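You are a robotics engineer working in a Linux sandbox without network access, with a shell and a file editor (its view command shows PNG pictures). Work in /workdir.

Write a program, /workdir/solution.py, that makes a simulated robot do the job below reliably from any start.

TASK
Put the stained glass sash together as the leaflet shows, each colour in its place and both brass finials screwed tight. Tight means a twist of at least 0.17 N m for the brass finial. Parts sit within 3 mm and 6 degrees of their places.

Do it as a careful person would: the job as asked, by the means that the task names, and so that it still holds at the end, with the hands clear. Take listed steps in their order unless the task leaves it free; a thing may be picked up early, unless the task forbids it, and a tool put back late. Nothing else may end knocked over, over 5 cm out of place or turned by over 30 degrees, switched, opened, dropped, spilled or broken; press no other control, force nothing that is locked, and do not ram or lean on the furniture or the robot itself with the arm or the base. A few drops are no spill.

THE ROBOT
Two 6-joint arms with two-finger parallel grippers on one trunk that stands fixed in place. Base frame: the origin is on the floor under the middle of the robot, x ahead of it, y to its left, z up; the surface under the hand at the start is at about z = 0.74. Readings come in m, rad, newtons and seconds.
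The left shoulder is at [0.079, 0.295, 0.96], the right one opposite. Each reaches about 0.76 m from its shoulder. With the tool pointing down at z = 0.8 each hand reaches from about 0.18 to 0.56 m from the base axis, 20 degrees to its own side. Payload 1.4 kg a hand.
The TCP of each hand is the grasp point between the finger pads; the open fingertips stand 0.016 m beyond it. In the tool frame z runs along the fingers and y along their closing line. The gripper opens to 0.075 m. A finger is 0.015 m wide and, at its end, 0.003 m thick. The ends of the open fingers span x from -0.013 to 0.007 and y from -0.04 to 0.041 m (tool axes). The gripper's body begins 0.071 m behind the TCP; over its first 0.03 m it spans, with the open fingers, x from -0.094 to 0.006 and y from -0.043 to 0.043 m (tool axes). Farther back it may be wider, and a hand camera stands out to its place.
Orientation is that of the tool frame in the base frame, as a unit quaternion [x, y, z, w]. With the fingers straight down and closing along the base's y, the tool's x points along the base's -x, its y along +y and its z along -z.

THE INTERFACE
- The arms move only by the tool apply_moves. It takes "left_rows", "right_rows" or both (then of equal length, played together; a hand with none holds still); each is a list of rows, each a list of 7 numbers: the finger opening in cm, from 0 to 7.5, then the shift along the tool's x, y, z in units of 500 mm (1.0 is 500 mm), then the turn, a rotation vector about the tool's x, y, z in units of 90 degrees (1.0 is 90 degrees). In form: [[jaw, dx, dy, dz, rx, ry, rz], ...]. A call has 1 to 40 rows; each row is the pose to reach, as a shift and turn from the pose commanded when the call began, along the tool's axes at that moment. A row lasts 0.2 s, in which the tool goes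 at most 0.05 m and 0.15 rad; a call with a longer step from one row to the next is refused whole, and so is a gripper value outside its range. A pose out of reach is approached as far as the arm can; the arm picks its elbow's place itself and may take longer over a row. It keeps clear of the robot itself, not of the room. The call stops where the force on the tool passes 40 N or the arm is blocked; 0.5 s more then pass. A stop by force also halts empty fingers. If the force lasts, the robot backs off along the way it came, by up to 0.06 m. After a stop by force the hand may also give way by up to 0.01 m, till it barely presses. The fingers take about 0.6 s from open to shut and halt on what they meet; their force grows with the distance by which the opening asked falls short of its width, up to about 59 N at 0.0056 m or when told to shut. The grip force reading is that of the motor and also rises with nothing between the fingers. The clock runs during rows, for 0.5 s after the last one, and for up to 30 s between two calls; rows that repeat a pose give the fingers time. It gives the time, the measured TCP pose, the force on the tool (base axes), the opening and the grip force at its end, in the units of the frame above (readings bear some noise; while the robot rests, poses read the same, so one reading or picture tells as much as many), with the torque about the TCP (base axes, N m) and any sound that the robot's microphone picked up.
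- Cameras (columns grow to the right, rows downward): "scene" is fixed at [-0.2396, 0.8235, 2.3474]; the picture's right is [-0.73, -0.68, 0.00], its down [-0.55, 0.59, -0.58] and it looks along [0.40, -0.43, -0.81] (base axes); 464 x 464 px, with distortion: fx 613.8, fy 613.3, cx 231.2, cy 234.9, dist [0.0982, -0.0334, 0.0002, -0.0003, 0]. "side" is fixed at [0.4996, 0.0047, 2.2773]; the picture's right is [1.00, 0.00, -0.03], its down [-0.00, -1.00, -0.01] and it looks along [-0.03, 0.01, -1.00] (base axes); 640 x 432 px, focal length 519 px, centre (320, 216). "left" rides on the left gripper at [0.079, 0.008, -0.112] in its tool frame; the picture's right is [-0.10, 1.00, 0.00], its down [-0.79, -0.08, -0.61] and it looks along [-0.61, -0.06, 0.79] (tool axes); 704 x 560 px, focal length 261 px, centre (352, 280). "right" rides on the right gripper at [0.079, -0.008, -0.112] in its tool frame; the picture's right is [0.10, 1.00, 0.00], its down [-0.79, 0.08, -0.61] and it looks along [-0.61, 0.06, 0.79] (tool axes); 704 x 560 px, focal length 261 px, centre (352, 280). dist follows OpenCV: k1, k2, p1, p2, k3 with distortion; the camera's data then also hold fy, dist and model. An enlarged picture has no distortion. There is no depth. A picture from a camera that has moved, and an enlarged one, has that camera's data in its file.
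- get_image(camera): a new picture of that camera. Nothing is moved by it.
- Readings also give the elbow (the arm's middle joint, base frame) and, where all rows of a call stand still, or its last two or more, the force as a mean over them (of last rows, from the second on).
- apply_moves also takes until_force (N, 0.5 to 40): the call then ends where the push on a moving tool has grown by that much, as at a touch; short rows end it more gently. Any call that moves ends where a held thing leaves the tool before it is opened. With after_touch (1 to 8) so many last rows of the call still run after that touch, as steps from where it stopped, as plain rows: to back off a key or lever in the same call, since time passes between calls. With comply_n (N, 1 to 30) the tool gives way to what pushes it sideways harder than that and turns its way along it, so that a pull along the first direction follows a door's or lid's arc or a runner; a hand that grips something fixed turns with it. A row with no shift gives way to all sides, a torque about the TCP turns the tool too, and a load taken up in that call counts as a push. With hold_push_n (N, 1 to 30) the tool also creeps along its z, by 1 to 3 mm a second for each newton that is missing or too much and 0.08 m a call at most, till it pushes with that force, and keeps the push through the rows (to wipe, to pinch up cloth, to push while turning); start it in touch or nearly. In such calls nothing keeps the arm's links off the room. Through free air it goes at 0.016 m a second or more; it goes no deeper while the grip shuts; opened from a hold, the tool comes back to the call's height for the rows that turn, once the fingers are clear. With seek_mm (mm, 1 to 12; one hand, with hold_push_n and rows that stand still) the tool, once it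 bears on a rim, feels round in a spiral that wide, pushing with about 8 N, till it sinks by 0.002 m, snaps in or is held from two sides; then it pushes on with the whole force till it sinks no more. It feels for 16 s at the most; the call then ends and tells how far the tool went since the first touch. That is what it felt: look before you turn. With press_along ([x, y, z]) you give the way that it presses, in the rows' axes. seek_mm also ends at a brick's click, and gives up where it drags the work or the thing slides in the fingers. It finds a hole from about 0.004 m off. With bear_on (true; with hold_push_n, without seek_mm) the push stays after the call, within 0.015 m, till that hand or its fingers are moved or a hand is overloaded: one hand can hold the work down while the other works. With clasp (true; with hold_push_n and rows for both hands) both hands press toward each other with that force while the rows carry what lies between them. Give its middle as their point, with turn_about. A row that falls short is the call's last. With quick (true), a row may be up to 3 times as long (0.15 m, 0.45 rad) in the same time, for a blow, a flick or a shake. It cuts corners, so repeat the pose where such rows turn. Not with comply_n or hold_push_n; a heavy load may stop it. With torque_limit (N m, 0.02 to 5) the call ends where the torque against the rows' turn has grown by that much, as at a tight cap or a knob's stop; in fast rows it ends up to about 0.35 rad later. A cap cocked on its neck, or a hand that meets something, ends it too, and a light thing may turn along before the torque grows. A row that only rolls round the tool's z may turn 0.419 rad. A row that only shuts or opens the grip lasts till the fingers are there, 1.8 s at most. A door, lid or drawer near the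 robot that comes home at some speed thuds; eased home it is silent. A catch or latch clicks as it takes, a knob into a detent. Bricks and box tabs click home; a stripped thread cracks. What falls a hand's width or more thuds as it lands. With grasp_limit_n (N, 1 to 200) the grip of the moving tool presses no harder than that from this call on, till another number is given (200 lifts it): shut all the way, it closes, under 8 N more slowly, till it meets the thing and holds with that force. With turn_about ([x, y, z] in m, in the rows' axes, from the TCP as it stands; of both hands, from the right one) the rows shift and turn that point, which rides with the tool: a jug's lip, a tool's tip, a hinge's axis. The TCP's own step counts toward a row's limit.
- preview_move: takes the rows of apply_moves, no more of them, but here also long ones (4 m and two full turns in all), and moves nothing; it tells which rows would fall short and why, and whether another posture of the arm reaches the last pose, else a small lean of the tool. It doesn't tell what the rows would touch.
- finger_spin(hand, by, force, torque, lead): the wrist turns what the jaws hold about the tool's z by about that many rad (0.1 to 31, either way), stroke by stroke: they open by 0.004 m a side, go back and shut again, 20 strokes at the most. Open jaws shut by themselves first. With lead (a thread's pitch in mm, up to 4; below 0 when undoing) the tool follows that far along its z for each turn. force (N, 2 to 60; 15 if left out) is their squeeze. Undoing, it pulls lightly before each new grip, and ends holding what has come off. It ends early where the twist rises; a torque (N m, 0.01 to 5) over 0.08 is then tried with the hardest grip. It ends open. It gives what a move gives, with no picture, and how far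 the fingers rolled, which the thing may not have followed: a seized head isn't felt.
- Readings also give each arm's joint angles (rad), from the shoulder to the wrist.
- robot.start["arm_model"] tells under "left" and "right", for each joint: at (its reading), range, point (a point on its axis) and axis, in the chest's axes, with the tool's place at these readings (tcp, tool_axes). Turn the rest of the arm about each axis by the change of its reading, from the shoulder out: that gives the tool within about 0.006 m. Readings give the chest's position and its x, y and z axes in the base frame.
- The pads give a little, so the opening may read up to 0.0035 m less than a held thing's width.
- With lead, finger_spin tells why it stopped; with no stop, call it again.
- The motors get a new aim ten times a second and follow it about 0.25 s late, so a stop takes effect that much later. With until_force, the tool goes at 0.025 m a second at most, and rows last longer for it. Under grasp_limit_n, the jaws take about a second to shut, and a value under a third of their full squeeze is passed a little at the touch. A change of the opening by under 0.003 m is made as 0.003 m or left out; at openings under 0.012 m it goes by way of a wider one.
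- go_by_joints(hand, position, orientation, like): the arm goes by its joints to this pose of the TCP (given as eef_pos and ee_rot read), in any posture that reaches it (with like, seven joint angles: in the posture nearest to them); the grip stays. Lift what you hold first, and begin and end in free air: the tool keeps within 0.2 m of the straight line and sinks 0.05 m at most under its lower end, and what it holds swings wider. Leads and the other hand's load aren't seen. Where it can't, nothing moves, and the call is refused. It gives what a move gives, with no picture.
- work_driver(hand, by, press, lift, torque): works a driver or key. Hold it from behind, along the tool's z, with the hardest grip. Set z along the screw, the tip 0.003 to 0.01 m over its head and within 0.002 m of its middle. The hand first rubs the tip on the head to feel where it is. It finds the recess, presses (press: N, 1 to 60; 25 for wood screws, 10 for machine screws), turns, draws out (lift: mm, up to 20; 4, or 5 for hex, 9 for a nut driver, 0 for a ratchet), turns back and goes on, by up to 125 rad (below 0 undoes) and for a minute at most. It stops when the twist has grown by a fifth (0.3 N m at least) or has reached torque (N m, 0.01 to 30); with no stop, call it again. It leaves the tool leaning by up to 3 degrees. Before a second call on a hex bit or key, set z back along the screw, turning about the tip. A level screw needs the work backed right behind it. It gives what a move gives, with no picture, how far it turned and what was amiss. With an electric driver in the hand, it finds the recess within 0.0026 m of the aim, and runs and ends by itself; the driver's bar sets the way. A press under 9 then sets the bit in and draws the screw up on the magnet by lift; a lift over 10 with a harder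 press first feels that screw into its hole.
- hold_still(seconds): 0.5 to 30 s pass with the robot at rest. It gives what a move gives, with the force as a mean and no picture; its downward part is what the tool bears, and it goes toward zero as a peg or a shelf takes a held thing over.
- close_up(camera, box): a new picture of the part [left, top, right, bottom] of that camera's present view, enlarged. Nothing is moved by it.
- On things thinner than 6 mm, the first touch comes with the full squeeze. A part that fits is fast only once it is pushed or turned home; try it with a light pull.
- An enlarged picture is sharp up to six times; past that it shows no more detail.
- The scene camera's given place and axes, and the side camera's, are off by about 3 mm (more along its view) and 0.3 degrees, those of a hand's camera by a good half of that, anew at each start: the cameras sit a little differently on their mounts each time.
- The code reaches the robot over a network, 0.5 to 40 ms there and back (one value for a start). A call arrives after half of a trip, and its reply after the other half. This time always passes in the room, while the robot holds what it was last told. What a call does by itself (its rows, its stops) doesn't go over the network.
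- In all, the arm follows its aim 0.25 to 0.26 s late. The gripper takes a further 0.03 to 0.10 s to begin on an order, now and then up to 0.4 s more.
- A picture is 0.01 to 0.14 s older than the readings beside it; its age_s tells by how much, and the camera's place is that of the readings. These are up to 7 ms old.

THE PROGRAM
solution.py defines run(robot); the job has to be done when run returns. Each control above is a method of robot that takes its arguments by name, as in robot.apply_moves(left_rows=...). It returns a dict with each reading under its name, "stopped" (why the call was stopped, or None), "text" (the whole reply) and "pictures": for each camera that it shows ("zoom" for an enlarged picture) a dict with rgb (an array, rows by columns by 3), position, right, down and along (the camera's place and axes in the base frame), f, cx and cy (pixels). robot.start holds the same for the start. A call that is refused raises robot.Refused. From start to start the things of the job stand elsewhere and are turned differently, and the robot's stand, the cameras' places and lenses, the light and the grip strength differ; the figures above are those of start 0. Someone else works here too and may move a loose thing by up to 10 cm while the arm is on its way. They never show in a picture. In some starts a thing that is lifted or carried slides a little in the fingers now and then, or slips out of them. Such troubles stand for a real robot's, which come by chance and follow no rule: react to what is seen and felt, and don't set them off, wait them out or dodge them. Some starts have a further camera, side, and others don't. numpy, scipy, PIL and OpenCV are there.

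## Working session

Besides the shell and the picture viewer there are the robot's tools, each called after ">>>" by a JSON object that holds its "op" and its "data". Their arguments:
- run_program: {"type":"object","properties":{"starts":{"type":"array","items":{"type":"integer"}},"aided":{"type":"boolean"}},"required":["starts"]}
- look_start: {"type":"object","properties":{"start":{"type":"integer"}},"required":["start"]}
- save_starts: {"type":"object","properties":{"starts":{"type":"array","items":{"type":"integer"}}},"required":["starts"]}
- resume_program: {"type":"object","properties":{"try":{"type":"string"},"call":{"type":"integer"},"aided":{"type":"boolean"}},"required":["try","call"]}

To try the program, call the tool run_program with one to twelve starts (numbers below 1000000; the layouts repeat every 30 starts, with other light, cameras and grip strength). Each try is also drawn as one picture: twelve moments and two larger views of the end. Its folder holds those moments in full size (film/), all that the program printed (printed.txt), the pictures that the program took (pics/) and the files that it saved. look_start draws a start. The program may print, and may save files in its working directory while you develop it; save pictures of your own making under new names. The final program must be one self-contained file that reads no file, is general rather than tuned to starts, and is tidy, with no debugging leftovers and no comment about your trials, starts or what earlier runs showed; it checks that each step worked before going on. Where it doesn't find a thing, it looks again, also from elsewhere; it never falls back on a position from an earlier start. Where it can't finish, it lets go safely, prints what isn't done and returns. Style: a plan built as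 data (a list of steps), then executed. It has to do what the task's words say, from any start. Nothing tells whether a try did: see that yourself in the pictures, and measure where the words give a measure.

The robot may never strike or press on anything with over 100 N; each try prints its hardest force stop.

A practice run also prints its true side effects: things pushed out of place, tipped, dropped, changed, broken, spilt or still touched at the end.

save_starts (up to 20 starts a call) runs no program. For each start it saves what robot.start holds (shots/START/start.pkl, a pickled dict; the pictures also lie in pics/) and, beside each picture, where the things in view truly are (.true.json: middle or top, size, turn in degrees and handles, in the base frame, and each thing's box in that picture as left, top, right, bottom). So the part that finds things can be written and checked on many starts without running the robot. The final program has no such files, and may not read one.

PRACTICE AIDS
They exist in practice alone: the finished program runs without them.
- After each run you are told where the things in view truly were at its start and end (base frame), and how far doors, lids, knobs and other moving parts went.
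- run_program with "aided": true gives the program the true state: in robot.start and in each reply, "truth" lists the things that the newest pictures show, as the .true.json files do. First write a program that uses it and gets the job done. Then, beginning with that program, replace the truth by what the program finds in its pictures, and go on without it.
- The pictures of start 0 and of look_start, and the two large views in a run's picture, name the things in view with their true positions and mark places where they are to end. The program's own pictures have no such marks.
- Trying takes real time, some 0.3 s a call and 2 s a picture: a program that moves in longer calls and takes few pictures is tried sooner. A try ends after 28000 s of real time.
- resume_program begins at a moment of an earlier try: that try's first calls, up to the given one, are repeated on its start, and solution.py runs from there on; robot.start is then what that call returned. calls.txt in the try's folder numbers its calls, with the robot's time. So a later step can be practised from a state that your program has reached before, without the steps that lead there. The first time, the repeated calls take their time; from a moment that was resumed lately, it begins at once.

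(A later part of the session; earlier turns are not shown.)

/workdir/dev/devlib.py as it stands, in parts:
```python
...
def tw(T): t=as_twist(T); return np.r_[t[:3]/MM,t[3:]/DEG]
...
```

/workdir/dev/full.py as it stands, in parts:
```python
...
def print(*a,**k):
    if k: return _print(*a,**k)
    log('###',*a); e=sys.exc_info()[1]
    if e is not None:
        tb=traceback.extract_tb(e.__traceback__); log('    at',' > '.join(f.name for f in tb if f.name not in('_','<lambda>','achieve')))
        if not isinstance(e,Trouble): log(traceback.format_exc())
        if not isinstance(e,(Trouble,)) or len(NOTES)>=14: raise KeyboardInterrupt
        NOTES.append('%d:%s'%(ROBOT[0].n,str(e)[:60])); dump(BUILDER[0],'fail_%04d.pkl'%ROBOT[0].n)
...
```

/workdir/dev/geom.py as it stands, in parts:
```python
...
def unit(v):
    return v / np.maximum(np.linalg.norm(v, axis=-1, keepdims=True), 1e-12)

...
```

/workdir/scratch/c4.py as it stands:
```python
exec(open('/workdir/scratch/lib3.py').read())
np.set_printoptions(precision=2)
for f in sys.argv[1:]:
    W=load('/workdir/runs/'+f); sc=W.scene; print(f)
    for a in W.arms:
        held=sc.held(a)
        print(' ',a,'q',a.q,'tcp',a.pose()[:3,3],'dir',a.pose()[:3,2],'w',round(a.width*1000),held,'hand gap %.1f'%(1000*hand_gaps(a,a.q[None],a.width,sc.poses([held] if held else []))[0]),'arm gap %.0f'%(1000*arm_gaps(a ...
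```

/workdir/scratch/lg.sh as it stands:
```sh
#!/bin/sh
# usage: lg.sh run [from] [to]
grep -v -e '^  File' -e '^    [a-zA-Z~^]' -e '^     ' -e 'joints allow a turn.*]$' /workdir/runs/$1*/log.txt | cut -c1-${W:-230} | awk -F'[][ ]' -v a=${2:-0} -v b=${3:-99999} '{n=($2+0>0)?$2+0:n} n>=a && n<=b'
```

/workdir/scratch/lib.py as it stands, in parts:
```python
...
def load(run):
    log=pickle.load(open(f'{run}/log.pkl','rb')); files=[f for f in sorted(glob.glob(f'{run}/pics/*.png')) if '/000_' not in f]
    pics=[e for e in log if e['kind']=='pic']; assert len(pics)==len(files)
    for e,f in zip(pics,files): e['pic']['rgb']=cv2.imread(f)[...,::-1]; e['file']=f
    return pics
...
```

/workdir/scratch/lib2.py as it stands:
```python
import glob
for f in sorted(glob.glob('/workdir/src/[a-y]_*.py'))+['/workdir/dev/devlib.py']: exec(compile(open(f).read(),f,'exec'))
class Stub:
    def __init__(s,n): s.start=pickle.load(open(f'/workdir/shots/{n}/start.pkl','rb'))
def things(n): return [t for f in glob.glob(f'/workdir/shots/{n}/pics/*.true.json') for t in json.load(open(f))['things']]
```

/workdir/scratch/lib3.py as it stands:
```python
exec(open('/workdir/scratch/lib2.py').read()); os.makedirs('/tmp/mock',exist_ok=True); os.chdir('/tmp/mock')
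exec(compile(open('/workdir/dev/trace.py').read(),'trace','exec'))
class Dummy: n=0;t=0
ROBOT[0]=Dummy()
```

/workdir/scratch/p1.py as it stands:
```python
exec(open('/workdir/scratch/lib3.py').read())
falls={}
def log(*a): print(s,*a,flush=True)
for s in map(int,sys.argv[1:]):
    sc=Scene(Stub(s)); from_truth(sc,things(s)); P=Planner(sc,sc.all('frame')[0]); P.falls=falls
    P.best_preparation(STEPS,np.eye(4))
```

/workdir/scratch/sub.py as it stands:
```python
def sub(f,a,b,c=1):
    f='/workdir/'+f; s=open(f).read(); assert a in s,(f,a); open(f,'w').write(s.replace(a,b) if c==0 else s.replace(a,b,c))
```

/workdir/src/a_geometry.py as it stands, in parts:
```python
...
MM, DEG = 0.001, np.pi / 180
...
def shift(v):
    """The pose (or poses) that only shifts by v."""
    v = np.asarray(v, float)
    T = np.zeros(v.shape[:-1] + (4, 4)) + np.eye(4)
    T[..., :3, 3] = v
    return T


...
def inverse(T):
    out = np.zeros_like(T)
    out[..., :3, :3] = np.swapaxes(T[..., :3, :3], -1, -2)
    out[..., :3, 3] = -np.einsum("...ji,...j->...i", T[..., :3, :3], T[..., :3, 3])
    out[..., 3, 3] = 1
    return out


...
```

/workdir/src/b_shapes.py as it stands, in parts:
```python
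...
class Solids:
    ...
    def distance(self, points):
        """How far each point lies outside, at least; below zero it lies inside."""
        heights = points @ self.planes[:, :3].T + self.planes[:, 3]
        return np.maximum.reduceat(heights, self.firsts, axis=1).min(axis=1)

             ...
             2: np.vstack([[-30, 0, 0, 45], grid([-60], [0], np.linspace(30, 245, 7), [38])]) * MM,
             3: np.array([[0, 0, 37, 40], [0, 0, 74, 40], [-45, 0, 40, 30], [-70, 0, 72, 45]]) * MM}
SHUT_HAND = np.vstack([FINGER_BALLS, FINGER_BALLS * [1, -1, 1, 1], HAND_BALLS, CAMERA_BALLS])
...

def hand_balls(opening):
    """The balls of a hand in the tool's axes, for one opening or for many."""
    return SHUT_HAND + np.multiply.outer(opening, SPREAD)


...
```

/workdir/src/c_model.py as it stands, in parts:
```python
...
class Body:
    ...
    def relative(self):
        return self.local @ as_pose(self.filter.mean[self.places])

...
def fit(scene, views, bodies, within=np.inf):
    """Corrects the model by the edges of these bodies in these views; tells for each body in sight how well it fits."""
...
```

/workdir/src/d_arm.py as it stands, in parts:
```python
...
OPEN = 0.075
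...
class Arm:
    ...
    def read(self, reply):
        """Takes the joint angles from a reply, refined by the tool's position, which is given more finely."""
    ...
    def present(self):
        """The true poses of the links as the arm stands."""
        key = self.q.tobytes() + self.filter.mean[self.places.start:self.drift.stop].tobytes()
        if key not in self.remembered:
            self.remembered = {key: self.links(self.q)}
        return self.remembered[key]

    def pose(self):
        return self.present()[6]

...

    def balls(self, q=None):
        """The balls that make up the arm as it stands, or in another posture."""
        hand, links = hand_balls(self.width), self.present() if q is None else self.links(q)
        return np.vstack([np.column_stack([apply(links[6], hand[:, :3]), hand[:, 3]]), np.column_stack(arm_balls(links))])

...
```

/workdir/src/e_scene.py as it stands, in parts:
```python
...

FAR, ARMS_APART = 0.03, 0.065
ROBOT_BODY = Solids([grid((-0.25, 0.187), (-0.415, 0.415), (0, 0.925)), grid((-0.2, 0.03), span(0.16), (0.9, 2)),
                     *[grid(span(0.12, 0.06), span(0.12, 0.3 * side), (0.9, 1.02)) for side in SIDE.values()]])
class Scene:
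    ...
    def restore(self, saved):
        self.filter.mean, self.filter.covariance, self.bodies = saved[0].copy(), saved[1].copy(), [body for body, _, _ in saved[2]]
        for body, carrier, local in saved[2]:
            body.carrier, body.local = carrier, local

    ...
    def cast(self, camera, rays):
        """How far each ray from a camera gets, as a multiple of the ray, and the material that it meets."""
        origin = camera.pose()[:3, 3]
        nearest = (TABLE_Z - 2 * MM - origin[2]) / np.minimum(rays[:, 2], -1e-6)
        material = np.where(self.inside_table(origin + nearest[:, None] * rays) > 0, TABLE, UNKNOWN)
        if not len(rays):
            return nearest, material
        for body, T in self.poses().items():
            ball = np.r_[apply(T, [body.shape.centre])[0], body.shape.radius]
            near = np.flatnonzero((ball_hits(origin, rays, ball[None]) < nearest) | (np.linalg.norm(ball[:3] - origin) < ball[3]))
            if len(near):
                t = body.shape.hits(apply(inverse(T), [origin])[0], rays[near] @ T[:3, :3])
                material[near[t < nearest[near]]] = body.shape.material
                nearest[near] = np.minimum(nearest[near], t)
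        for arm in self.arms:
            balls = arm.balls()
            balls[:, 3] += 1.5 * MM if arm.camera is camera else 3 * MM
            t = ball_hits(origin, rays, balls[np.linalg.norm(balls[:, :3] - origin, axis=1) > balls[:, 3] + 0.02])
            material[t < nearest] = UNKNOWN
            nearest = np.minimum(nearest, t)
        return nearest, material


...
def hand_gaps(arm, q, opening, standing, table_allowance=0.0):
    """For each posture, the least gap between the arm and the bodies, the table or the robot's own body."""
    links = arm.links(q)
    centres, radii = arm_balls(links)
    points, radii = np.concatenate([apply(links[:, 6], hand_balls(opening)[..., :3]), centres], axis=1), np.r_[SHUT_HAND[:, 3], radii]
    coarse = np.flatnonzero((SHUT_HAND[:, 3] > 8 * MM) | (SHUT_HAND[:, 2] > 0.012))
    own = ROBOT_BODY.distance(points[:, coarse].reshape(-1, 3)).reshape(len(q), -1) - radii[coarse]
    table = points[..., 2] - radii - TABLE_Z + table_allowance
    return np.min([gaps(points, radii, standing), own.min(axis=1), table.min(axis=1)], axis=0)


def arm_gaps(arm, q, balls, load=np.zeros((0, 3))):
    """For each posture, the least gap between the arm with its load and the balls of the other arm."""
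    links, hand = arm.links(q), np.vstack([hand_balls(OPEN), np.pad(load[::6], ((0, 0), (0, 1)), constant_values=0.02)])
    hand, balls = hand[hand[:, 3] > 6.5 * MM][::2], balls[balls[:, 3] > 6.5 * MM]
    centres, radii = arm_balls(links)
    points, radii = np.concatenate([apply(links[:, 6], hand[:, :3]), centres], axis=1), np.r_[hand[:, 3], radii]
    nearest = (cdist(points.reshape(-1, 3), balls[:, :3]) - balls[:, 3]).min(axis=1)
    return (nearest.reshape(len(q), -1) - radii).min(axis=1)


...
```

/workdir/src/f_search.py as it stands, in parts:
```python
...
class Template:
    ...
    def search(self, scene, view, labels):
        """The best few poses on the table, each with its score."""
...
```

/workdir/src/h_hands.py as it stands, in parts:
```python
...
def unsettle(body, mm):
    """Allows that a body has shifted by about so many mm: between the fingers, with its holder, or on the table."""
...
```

View /tmp/m.png

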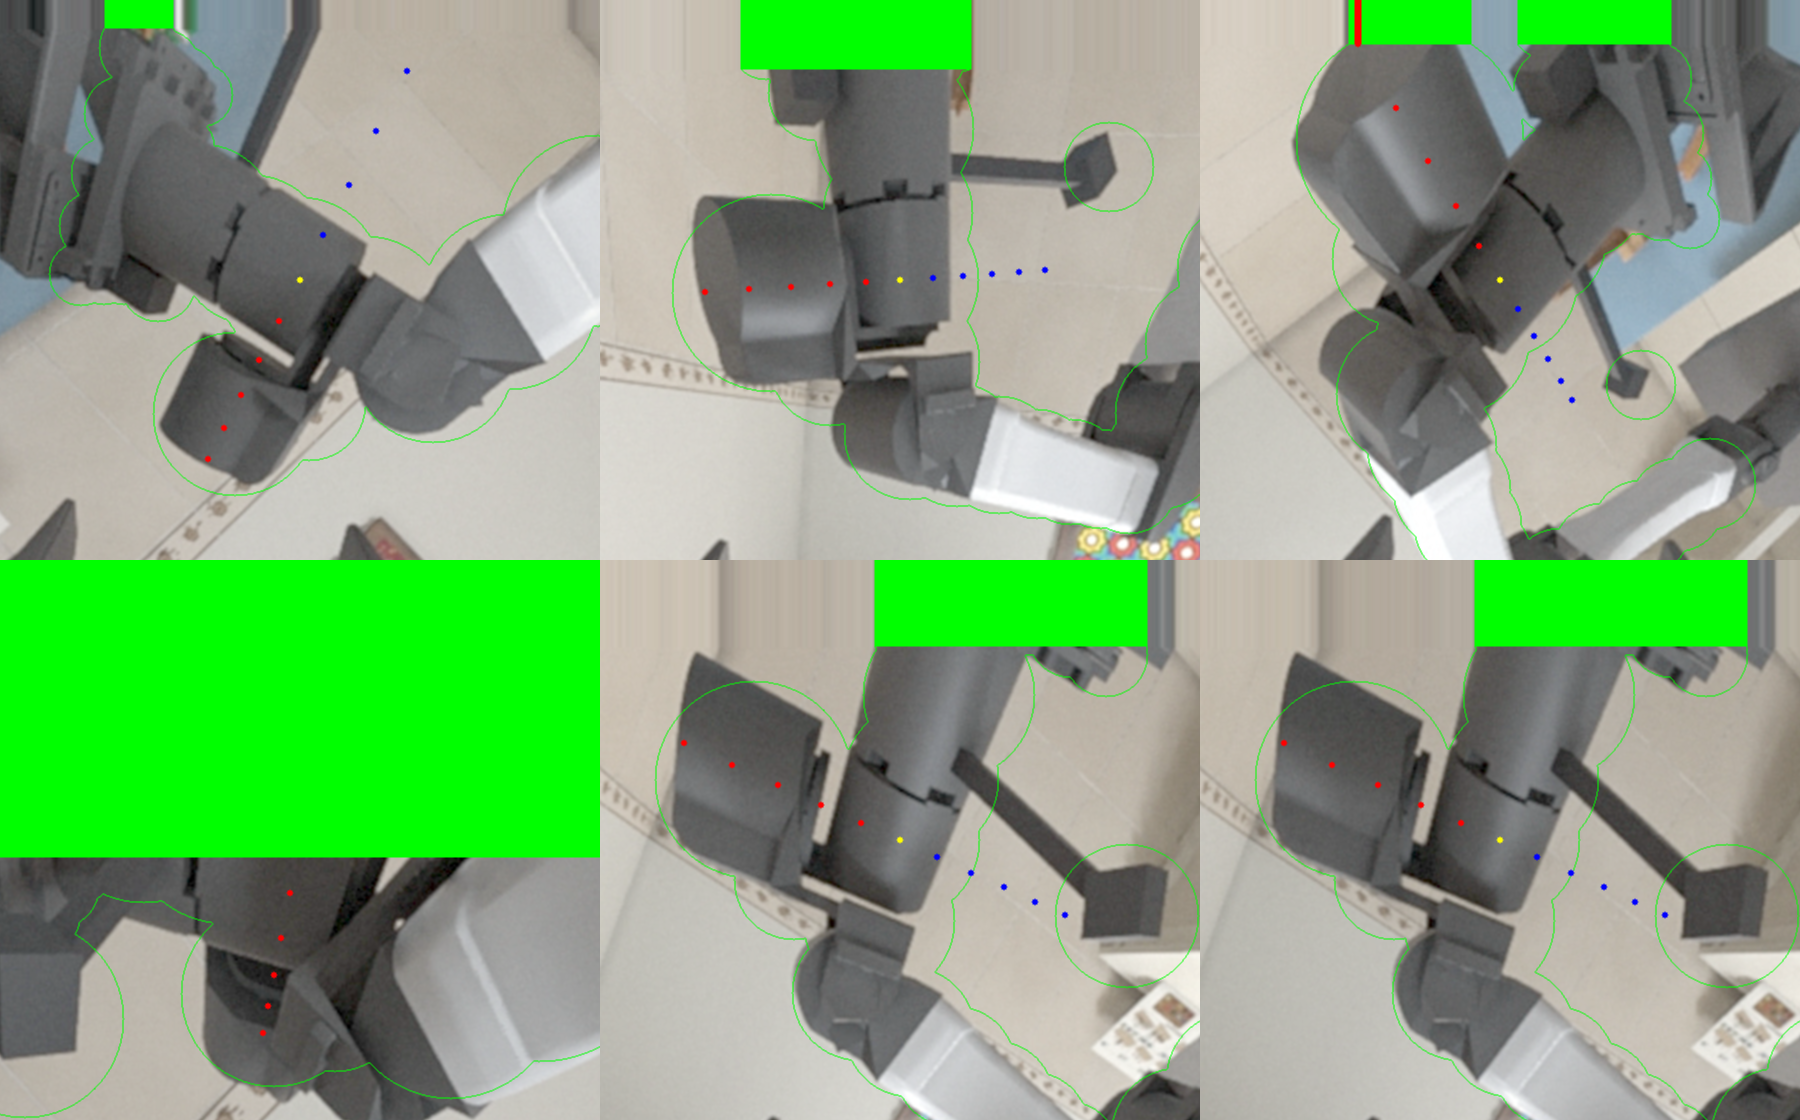

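```bash
cd /workdir && python - <<'E'
exec(open('scratch/sub.py').read())
sub('src/b_shapes.py','[-70, 0, 72, 45]]','[-70, 0, 72, 45], [-76, 0, 98, 27]]')
E
export OMP_NUM_THREADS=1; ls runs/023_*/fail*; python scratch/c4.py 023_start94/fail_0262.pkl 023_start98/fail_0588.pkl; W=170 sh scratch/lg.sh 023_start98 540 590 | cut -c1-200 | tail -30
```

```text
runs/023_start101/fail_0193.pkl
runs/023_start101/fail_0199.pkl
runs/023_start101/fail_0204.pkl
runs/023_start101/fail_0209.pkl
runs/023_start101/fail_0214.pkl
runs/023_start101/fail_0219.pkl
runs/023_start101/fail_0224.pkl
runs/023_start101/fail_0229.pkl
runs/023_start101/fail_0234.pkl
runs/023_start101/fail_0239.pkl
runs/023_start101/fail_0244.pkl
runs/023_start101/fail_0249.pkl
runs/023_start101/fail_0254.pkl
runs/023_start101/fail_0259.pkl
runs/023_start110/fail_0138.pkl
runs/023_start110/fail_0429.pkl
runs/023_start110/fail_0473.pkl
runs/023_start113/fail_0097.pkl
runs/023_start113/fail_0186.pkl
runs/023_start113/fail_0271.pkl
runs/023_start113/fail_0358.pkl
runs/023_start113/fail_0451.pkl
runs/023_start113/fail_0543.pkl
runs/023_start113/fail_0637.pkl
runs/023_start113/fail_0731.pkl
runs/023_start90/fail_0108.pkl
runs/023_start90/fail_0112.pkl
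runs/023_start90/fail_0114.pkl
runs/023_start90/fail_0116.pkl
runs/023_start90/fail_0153.pkl
runs/023_start90/fail_0157.pkl
runs/023_start90/fail_0161.pkl
runs/023_start90/fail_0165.pkl
runs/023_start90/fail_0169.pkl
runs/023_start90/fail_0182.pkl
runs/023_start90/fail_0228.pkl
runs/023_start90/fail_0234.pkl
runs/023_start90/fail_0241.pkl
runs/023_start94/fail_0262.pkl
runs/023_start96/fail_0648.pkl
runs/023_start98/fail_0067.pkl
runs/023_start98/fail_0588.pkl
runs/023_start98/fail_0605.pkl
runs/023_start98/fail_0621.pkl
runs/023_start98/fail_0637.pkl
runs/023_start98/fail_0653.pkl
runs/023_start98/fail_0669.pkl
runs/023_start98/fail_0695.pkl
runs/023_start98/fail_0698.pkl
runs/023_start99/fail_0081.pkl
runs/023_start99/fail_0440.pkl
runs/023_start99/fail_0459.pkl
runs/023_start99/fail_0594.pkl
runs/023_start99/fail_0661.pkl
runs/023_start99/fail_0662.pkl
runs/023_start99/fail_0665.pkl
023_start94/fail_0262.pkl
  left hand q [ 0.38  0.24  1.83  0.96  1.27 -1.16] tcp [0.36 0.16 0.91] dir [-0.   -0.33 -0.94] w 16 None hand gap 15.8 arm gap 57 rest arm gap 75
  right hand q [1.52 0.19 1.92 0.39 2.57 1.94] tcp [0.21 0.12 0.99] dir [ 0.89  0.21 -0.41] w 20 None hand gap 30.0 arm gap 77 rest arm gap 413
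023_start98/fail_0588.pkl
  left hand q [0.49 0.43 2.36 0.37 1.33 1.6 ] tcp [0.26 0.1  0.77] dir [-0.12 -0.23 -0.97] w 24 finial hand gap -18.7 arm gap 374 rest arm gap 492
  right hand q [-0.6  -0.1   1.3   1.45  1.58 -0.  ] tcp [ 0.28 -0.45  1.14] dir [ 0.38 -0.27 -0.89] w 42 None hand gap 30.0 arm gap 335 rest arm gap 335
[540 809s w1405]   width 29.5 force 58
[545 823s w1431]   look rl head rail 0.69 d[-0.4 -0.2  1.7  0.2  0.2  0.2]; frame 0.69 d[-0.  -0.4  0.   0.  -0.   0. ]
[547 827s w1435]   settle 2 [  0.79  -0.98 -14.86] -> [-0.56  0.02  1.18] [ 0.11 -0.02 -0.09]
[551 827s w1439]   look rl head rail 0.59 d[ 1.   0.1 -0.9 -0.2 -0.1 -0.1]; frame 0.62 d[-0.2  0.2  0.   0.  -0.   0. ]
[551 827s w1439]   settle 0 [-0.66 -0.11  1.84] -> [-0.66 -0.11  1.84] [0.26 0.14 0.04]
[555 827s w1443]   look rl head rail 0.60 d[ 0.1  0.  -0.1 -0.   0.  -0. ]; frame 0.62 d[0. 0. 0. 0. 0. 0.]
[556 830s w1445]   settle 1 [-0.65 -0.2  -2.12] -> [0.27 0.57 0.27] [0.41 0.07 0.03]
[571 844s w1465]   enter True (-0.6 0.3 34.7) (-0.6 0.3 34.7) (-0.6 0.3 34.7) (-0.6 0.3 34.7) (0.2 0.7 31.1) (-0.1 -0.2 27.8) (1.6 -0.1 25.2) (0.5 -0.6 23.7) (-0.2 -0.8 2
[571 844s w1465]   lower True  [-0.4  0.1  0. ]
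[576 847s w1473]   look rl head rail 0.67 d[ 0.3  0.   0.4 -0.1  0.   0.1]
[576 847s w1473] TASK 14 put on the finial at -136 mm
[576 847s w1473] take finial left hand grasp [-10.   0.  10.   0. 105.   0.]  at [26.5 10.5 75.2]
[579 857s w1483]   look l finial 0.48/0.48 d[ 0.   0.  -0.9  0.7 -0.   0. ]
[580 859s w1485]    ! apply_moves the left forearm leant on something, up to 6 N
[581 859s w1486]   look l finial 0.53 d[ 0.   0.  -0.4 -0.1 -0.   0. ]
[582 860s w1489]    ! apply_moves the left forearm leant on something, up to 9 N
[586 863s w1498]   settle 4 [-4.33 -1.36  1.65] -> [-1.71 -1.36  0.49] [ 0.21  0.14 -0.33]
[587 864s w1501]    ! apply_moves the left forearm leant on something, up to 4 N
[587 864s w1501]   width 24.0 force 58
[588 865s w1523] ### Couldn't put on the finial at -136 mm yet: the left hand finds no free way.
[588 865s w1523]     at install > insert > travel > find_path
```

```bash
cd /workdir && export OMP_NUM_THREADS=1; grep -h '###' runs/02[123]*/log.txt | sed 's/^[^#]*### //; s/.*yet: //' | sort | uniq -c | sort -rn | head -20; grep -H -i 'robot itself\|other arm\|own body\|self' runs/02[123]*/log.txt | grep -v 'self\.' | cut -c1-220 | head -12; ls runs/021*/fail* | head -30
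```

```text
     18 the upright isn't where it was.
     16 the left hand finds no free way.
     16 no hand can bring a green pane to its seat.
     13 the frame isn't where it was.
      9 the finial isn't where it was.
      9 a move of the left hand was refused: row 1 steps farther than a row can; nothing moved.
      8 no hand can bring a finial to its seat.
      8 no hand can bring a cross bar to its seat.
      8 a move of the left hand was refused: row 8 steps farther than a row can; nothing moved.
      7 not found: block.
      5 the upright stands a little elsewhere.
      3 the right hand finds no free way.
      3 the rack stands a little elsewhere.
      3 a move of the left hand was refused: row 7 steps farther than a row can; nothing moved.
      2 the green pane stands a little elsewhere.
      2 the fingers didn't close on the finial.
      2 the block isn't where it was.
      1 the yellow pane doesn't go in.
      1 the right hand was stopped: stopped in row 13 (right hand): the held thing left the tool; the commanded pose is now the measured one.
      1 the right hand was stopped: stopped in row 10 (right hand): the held thing left the tool; the commanded pose is now the measured one.
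runs/021_start65/log.txt:[125 287s w1416]    ! apply_moves left hand out of reach, approached as far as the arm can: row 27 (row 27: the arm would meet the other arm; short by 0.008 m and 0.0 rad)
runs/021_start65/log.txt:[126 292s w1423]    ! apply_moves left hand out of reach, approached as far as the arm can: row 19 (row 19: the arm would meet the other arm; short by 0.003 m and 0.0 rad)
runs/021_start65/log.txt:[128 303s w1438]    ! apply_moves left hand out of reach, approached as far as the arm can: row 23 (row 23: the arm would meet the other arm; short by 0.003 m and 0.0 rad)
runs/021_start65/log.txt:[134 338s w1738]    ! apply_moves left hand out of reach, approached as far as the arm can: row 1 (row 1: the arm would meet the other arm; short by 0.04 m and 0.035 rad)
runs/021_start65/log.txt:    task.action(self, *task.arguments)
runs/021_start65/log.txt:    raise Trouble(f"a move of the {self} was refused: {refusal}") from refusal
runs/021_start68/log.txt:[743 1157s w2205]    ! apply_moves left hand out of reach, approached as far as the arm can: row 5 (row 5: the arm would meet the other arm; short by 0.016 m and 0.017 rad)
runs/021_start68/log.txt:    task.action(self, *task.arguments)
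runs/021_start68/log.txt:    raise Trouble(f"a move of the {self} was refused: {refusal}") from refusal
runs/021_start60/fail_0095.pkl
runs/021_start60/fail_0487.pkl
runs/021_start61/fail_0111.pkl
runs/021_start61/fail_0120.pkl
runs/021_start61/fail_0563.pkl
runs/021_start61/fail_0715.pkl
runs/021_start62/fail_0040.pkl
runs/021_start62/fail_0730.pkl
runs/021_start62/fail_0749.pkl
runs/021_start62/fail_0766.pkl
runs/021_start62/fail_0783.pkl
runs/021_start62/fail_0793.pkl
runs/021_start62/fail_0810.pkl
runs/021_start62/fail_0827.pkl
runs/021_start62/fail_0845.pkl
runs/021_start64/fail_0255.pkl
runs/021_start64/fail_0604.pkl
runs/021_start65/fail_0108.pkl
runs/021_start65/fail_0132.pkl
runs/021_start65/fail_0133.pkl
runs/021_start65/fail_0134.pkl
runs/021_start65/fail_0135.pkl
runs/021_start65/fail_0136.pkl
runs/021_start65/fail_0137.pkl
runs/021_start65/fail_0138.pkl
runs/021_start65/fail_0139.pkl
runs/021_start65/fail_0140.pkl
runs/021_start65/fail_0141.pkl
runs/021_start65/fail_0142.pkl
runs/021_start65/fail_0143.pkl
```

```bash
cd /workdir && export OMP_NUM_THREADS=1; ls runs/021_start68/fail* | head -3; cat > scratch/c9.py <<'E'
exec(open('/workdir/scratch/lib3.py').read())
class Any:
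    pass
class U2(Upk):
    def persistent_load(s,p):
        try: return super().persistent_load(p)
        except KeyError: return Any
    def find_class(s,m,n):
        try: return super().find_class(m,n)
        except Exception: return Any
for f in sys.argv[1:]:
    W=U2(open('/workdir/runs/'+f,'rb')).load()
    a,b=W.arms
    A,B=a.balls(),b.balls(); d=cdist(A[:,:3],B[:,:3])-A[:,3,None]-B[:,3]; i,j=np.unravel_index(d.argmin(),d.shape)
    print(f,a.q,b.q,'gap %.0f'%(d.min()*1000),i-len(SHUT_HAND),j-len(SHUT_HAND),'%.0f %.0f'%(1000*arm_gaps(a,a.q[None],B)[0],1000*arm_gaps(b,b.q[None],A)[0]))
E
python scratch/c9.py 021_start65/fail_0132.pkl 021_start65/fail_0134.pkl 021_start65/fail_0140.pkl $(cd runs; ls 021_start68/fail_07[45]*) 023_start94/fail_0262.pkl
```

```text
runs/021_start68/fail_0738.pkl
runs/021_start68/fail_0752.pkl
runs/021_start68/fail_0769.pkl
021_start65/fail_0132.pkl [0.26 1.12 0.32 1.44 1.72 0.43] [ 1.17  1.34  0.8  -0.3   1.13 -0.98] gap -11 3 16 -11 -11
021_start65/fail_0134.pkl [0.25 1.11 0.34 1.42 1.72 0.44] [ 1.16  1.34  0.8  -0.3   1.13 -0.98] gap -9 3 16 -9 -9
021_start65/fail_0140.pkl [0.25 1.11 0.34 1.42 1.72 0.44] [ 1.16  1.34  0.8  -0.3   1.13 -0.98] gap -9 3 16 -9 -9
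021_start68/fail_0752.pkl [0.49 0.48 1.34 1.4  1.57 2.01] [ 0.53 -0.35  2.43  0.07  0.82 -1.39] gap 54 -1 -83 84 36
023_start94/fail_0262.pkl [ 0.38  0.24  1.83  0.96  1.27 -1.16] [1.52 0.19 1.92 0.39 2.57 1.94] gap 57 0 -1 57 77
```

```bash
cd /workdir && python - <<'E'
import re,glob
for f in sorted(glob.glob('runs/02[13]*/log.txt')):
    held=None; last=''
    for l in open(f):
        if ' take ' in l: held=l.split('take ')[1].split(' hand')[0].rsplit(' ',1)[0]; last=l; first=True; w=False
        if 'width' in l: w=True
        if 'lower ' in l or 'down at' in l: held=None
        m=re.search(r'(look|LOST) (\w+) ([a-z ]+) ([\d./-]+) d\[([^\]]*)\]',l)
        if held and w and m and m[3]==held:
            d=[float(x) for x in m[5].split()]
            if (max(map(abs,d[:3]))>4 or max(map(abs,d[3:]))>4 or m[1]=='LOST') and first: print(f[5:-8],l.split(']')[0][:6],m[1],m[2],m[3],m[4],d, last.split('grasp')[1].split(' at')[0].replace('  ','')); first=m[1]!='LOST'
        if 'held thing left' in l and '###' in l: print(f[5:-8],l[:6],'DROP',held)
E
```

```text
021_start61 [111 1 LOST l finial 0.02/0.02/0.03 [0.0, -0.0, 0.0, 0.0, 0.0, 0.0]  [-10. 0.11. 0. 110. 0.] 
021_start61 [548 8 look rl head rail 0.57 [1.3, 0.0, 0.5, -0.1, -4.2, 0.1]  [ 1. -0. 22. -179.0. 16.] 
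021_start62 [123 2 look l finial 0.25/0.25/0.44 [4.0, -0.3, 2.1, -0.3, -5.7, 0.1]  [-10. 0.12. 0. 115. 0.] 
021_start64 [159 2 look l finial 0.18/0.22/0.24 [2.6, 0.3, 3.4, -1.1, -12.5, 0.2]  [-10. 0.11. 0. 110. 0.] 
021_start64 [165 2 look l finial 0.32 [-4.6, -0.3, 0.0, -0.0, -0.0, 0.6]  [-10. 0.11. 0. 110. 0.] 
021_start65 [102 2 look l finial 0.11/0.15/0.20 [4.5, -0.0, 3.1, -1.8, -12.5, -0.1]  [-10. 0.11. 0. 110. 0.] 
021_start65 [108 2 LOST l finial 0.04/0.05/0.03 [0.0, 0.0, 0.0, 0.0, 0.0, 0.0]  [-10. 0.11. 0. 110. 0.] 
021_start67 [68 12 look r finial 0.11/0.21/0.19 [2.1, 0.1, 3.4, -0.6, -6.4, 0.0]  [-10. 0.11. 0. 110. 0.] 
021_start67 [74 13 LOST r finial 0.05/0.05/0.04 [0.0, 0.0, 0.0, 0.0, 0.0, 0.0]  [-10. 0.11. 0. 110. 0.] 
021_start68 [112 1 look l finial 0.28/0.20/0.34 [2.2, 1.6, -2.8, 2.7, -9.8, 1.0]  [-9. -0. 13. -166.0.-69.] 
023_start101 [150 2 look r cross bar 0.54 [6.7, -1.1, -0.0, -0.0, -0.0, 0.1]  [ -9. 7.18.45. 124. -21.] rough
023_start101 [193 3 LOST lr upright 0.22/0.23/0.18 [0.0, -0.0, 0.0, 0.0, 0.0, 0.0]  [0. 0. 115. 0. 155. 0.] 
023_start110 [100 1 look r head rail 0.64 [0.5, 0.0, -4.3, -0.0, -2.9, -0.1]  [ 92. 0.22. 0. 180. 0.] 
023_start110 [161 2 look r finial 0.14/0.15/0.29 [0.0, -4.1, 1.2, -31.7, 0.0, -0.0]  [-8.3.3. 29. 39. 10.] rough
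023_start110 [429 6 DROP cross bar
023_start110 [435 6 LOST lr cross bar 0.00/0.00/0.00 [0.0, 0.0, 0.0, 0.0, 0.0, 0.0]  [-13. 0.24. 0. 170. 0.] 
023_start117 [180 3 look lr blue pane 0.18/0.19/0.61 [0.4, 0.1, -8.5, 0.3, 0.0, 0.1]  [ -4. 0.70. 0. 160. 0.] 
023_start90 [228 4 LOST lr upright 0.17/0.19/0.18 [0.0, 0.0, 0.0, 0.0, 0.0, 0.0]  [0. 0. 115. 0. 155. 0.] 
023_start96 [648 9 LOST rl finial 0.38/0.21/0.19 [0.0, -0.0, 0.0, 0.0, 0.0, 0.0]  [-10. 0.11. 0. 110. 0.] 
023_start98 [695 1 LOST lr finial 0.30/0.12/0.15 [0.0, 0.0, 0.0, 0.0, 0.0, 0.0]  [-11. 0. 8. 0.90. 0.] 
023_start99 [661 1 DROP head rail
```

```bash
cd /workdir && export OMP_NUM_THREADS=1; python - <<'E'
exec(open('scratch/sub.py').read())
sub('src/b_shapes.py','''

def hand_balls(opening):''','''COARSE = np.flatnonzero((SHUT_HAND[:, 3] > 8 * MM) | (SHUT_HAND[:, 2] > 0.012))


def hand_balls(opening):''')
sub('src/e_scene.py','''    coarse = np.flatnonzero((SHUT_HAND[:, 3] > 8 * MM) | (SHUT_HAND[:, 2] > 0.012))
    own = ROBOT_BODY.distance(points[:, coarse].reshape(-1, 3)).reshape(len(q), -1) - radii[coarse]
''','''    own = ROBOT_BODY.distance(points[:, COARSE].reshape(-1, 3)).reshape(len(q), -1) - radii[COARSE]
''')
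sub('src/e_scene.py','''    links, hand = arm.links(q), np.vstack([hand_balls(OPEN), np.pad(load[::6], ((0, 0), (0, 1)), constant_values=0.02)])
    hand, balls = hand[hand[:, 3] > 6.5 * MM][::2], balls[balls[:, 3] > 6.5 * MM]
''','''    links, hand = arm.links(q), np.vstack([hand_balls(arm.width)[COARSE], np.pad(load[::6], ((0, 0), (0, 1)), constant_values=0.01)])
''')
sub('src/d_arm.py','''    def balls(self, q=None):
        """The balls that make up the arm as it stands, or in another posture."""
        hand, links = hand_balls(self.width), self.present() if q is None else self.links(q)
''','''    def balls(self, q=None, which=COARSE):
        """The balls that make up the arm as it stands, or in another posture."""
        hand, links = hand_balls(self.width)[which], self.present() if q is None else self.links(q)
''')
sub('src/e_scene.py','balls = arm.balls()\n','balls = arm.balls(which=slice(None))\n')
sub('src/e_scene.py','FAR, ARMS_APART = 0.03, 0.065','FAR, ARMS_APART = 0.03, 0.045')
E
python - <<'E'
exec(open('/workdir/scratch/lib2.py').read())
print(len(COARSE),len(SHUT_HAND))
E
(nohup python scratch/p1.py $(seq 0 29) > /tmp/p_all.txt 2>&1 &)
cat > scratch/d1.py <<'E'
exec(open('/workdir/scratch/lib3.py').read())
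for f in sys.argv[1:]:
    scene,saved,bodies,views=load('/workdir/runs/'+f); print(f,[str(b) for b in bodies])
    b=bodies[0]; arm=b.carrier
    for slip in (0,8,16,24,32,-8,-16):
        scene.restore(saved); down=unit(-arm.pose()[2,:3]*[1,0,1]); b.local=shift(slip*MM*down)@b.local
        r0=b.relative()
        for x in bodies: unsettle(x,4)
        t=time.time(); r=fit(scene,views,scene.bodies); print(slip,['%.2f'%r.get(x,0) for x in bodies],tw(b.relative()@inverse(r0)).round(1),tw(inverse(r0)@b.relative()).round(1),'%.1fs'%(time.time()-t))
E
ls runs/023_start{101,90,96,98}/loc*|head -40|tr '\n' ' '; python scratch/d1.py 023_start101/loc_0193.pkl 023_start90/loc_0228.pkl
```

```text
94 188
runs/023_start101/loc_0193.pkl runs/023_start101/loc_0199.pkl runs/023_start101/loc_0204.pkl runs/023_start101/loc_0209.pkl runs/023_start101/loc_0214.pkl runs/023_start101/loc_0219.pkl runs/023_start101/loc_0224.pkl runs/023_start101/loc_0229.pkl runs/023_start101/loc_0234.pkl runs/023_start101/loc_0239.pkl runs/023_start101/loc_0244.pkl runs/023_start101/loc_0249.pkl runs/023_start101/loc_0254.pkl runs/023_start101/loc_0259.pkl runs/023_start101/loc_0264.pkl runs/023_start90/loc_0114.pkl runs/023_start90/loc_0169.pkl runs/023_start90/loc_0174.pkl runs/023_start90/loc_0228.pkl runs/023_start90/loc_0234.pkl runs/023_start90/loc_0241.pkl runs/023_start90/loc_0248.pkl runs/023_start96/loc_0648.pkl runs/023_start98/loc_0067.pkl runs/023_start98/loc_0070.pkl runs/023_start98/loc_0695.pkl 023_start101/loc_0193.pkl ['upright', 'frame']
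0 ['0.21', '0.64'] [ 3.  -0.2 -4.9 -0.8 -2.8  0.1] [ 0.8  1.3  3.3  0.8 -2.8  0.3] 1.5s
8 ['0.19', '0.64'] [ 5.  -0.2 -0.  -0.6 -2.9  0.5] [ 1.6  1.4 -1.9  0.8 -2.9 -0.2] 1.5s
16 ['0.29', '0.65'] [ 4.8 -0.4  0.1 -0.5 -2.8  1. ] [ 2.1  1.5 -2.   0.8 -2.8 -0.7] 1.5s
24 ['0.21', '0.65'] [ 4.5 -0.2 -1.1 -0.7 -2.9  0.3] [ 2.4  1.7 -0.7  0.8 -2.9  0.1] 1.5s
32 ['0.55', '0.66'] [ 4.7 -0.1 -0.9 -0.8 -3.   0.2] [ 3.1  1.8 -1.   0.8 -3.   0.2] 1.5s
-8 ['0.20', '0.64'] [ 4.5 -0.3 -1.1 -0.8 -2.7  0.4] [ 0.5  1.3 -0.8  0.9 -2.7 -0. ] 1.4s
-16 ['0.17', '0.63'] [ 4.9 -0.2 -0.6 -0.9 -2.7  0.2] [-0.   1.3 -1.4  0.9 -2.7  0.2] 1.4s
023_start90/loc_0228.pkl ['upright', 'frame']
0 ['0.19', '0.65'] [ 1.5  0.4  0.4  0.3 -3.1 -0.6] [ 5.1 -0.7 -0.8 -0.5 -3.1  0.5] 1.9s
8 ['0.55', '0.65'] [ 0.8  0.3 -0.5  0.2 -3.2 -0.7] [ 5.9 -0.7  0.2 -0.5 -3.2  0.5] 1.6s
16 ['0.18', '0.65'] [-1.2  0.3 -5.7  0.3 -3.1 -0.4] [ 5.8 -0.7  5.8 -0.5 -3.1  0.3] 1.7s
24 ['0.19', '0.64'] [-0.4  0.4 -3.9  0.3 -3.1 -0.6] [ 6.1 -0.9  3.9 -0.5 -3.1  0.4] 1.7s
32 ['0.19', '0.64'] [-0.8  0.4 -4.7  0.3 -3.1 -0.7] [ 6.6 -0.9  4.8 -0.5 -3.1  0.5] 1.8s
-8 ['0.26', '0.65'] [ 1.2  0.3 -0.5  0.4 -3.2 -0.4] [ 4.6 -0.6  0.1 -0.5 -3.2  0.2] 1.9s
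-16 ['0.26', '0.65'] [ 4.1  0.3  6.7  0.4 -3.2 -0.5] [ 4.6 -0.6 -7.6 -0.5 -3.2  0.3] 1.9s
```

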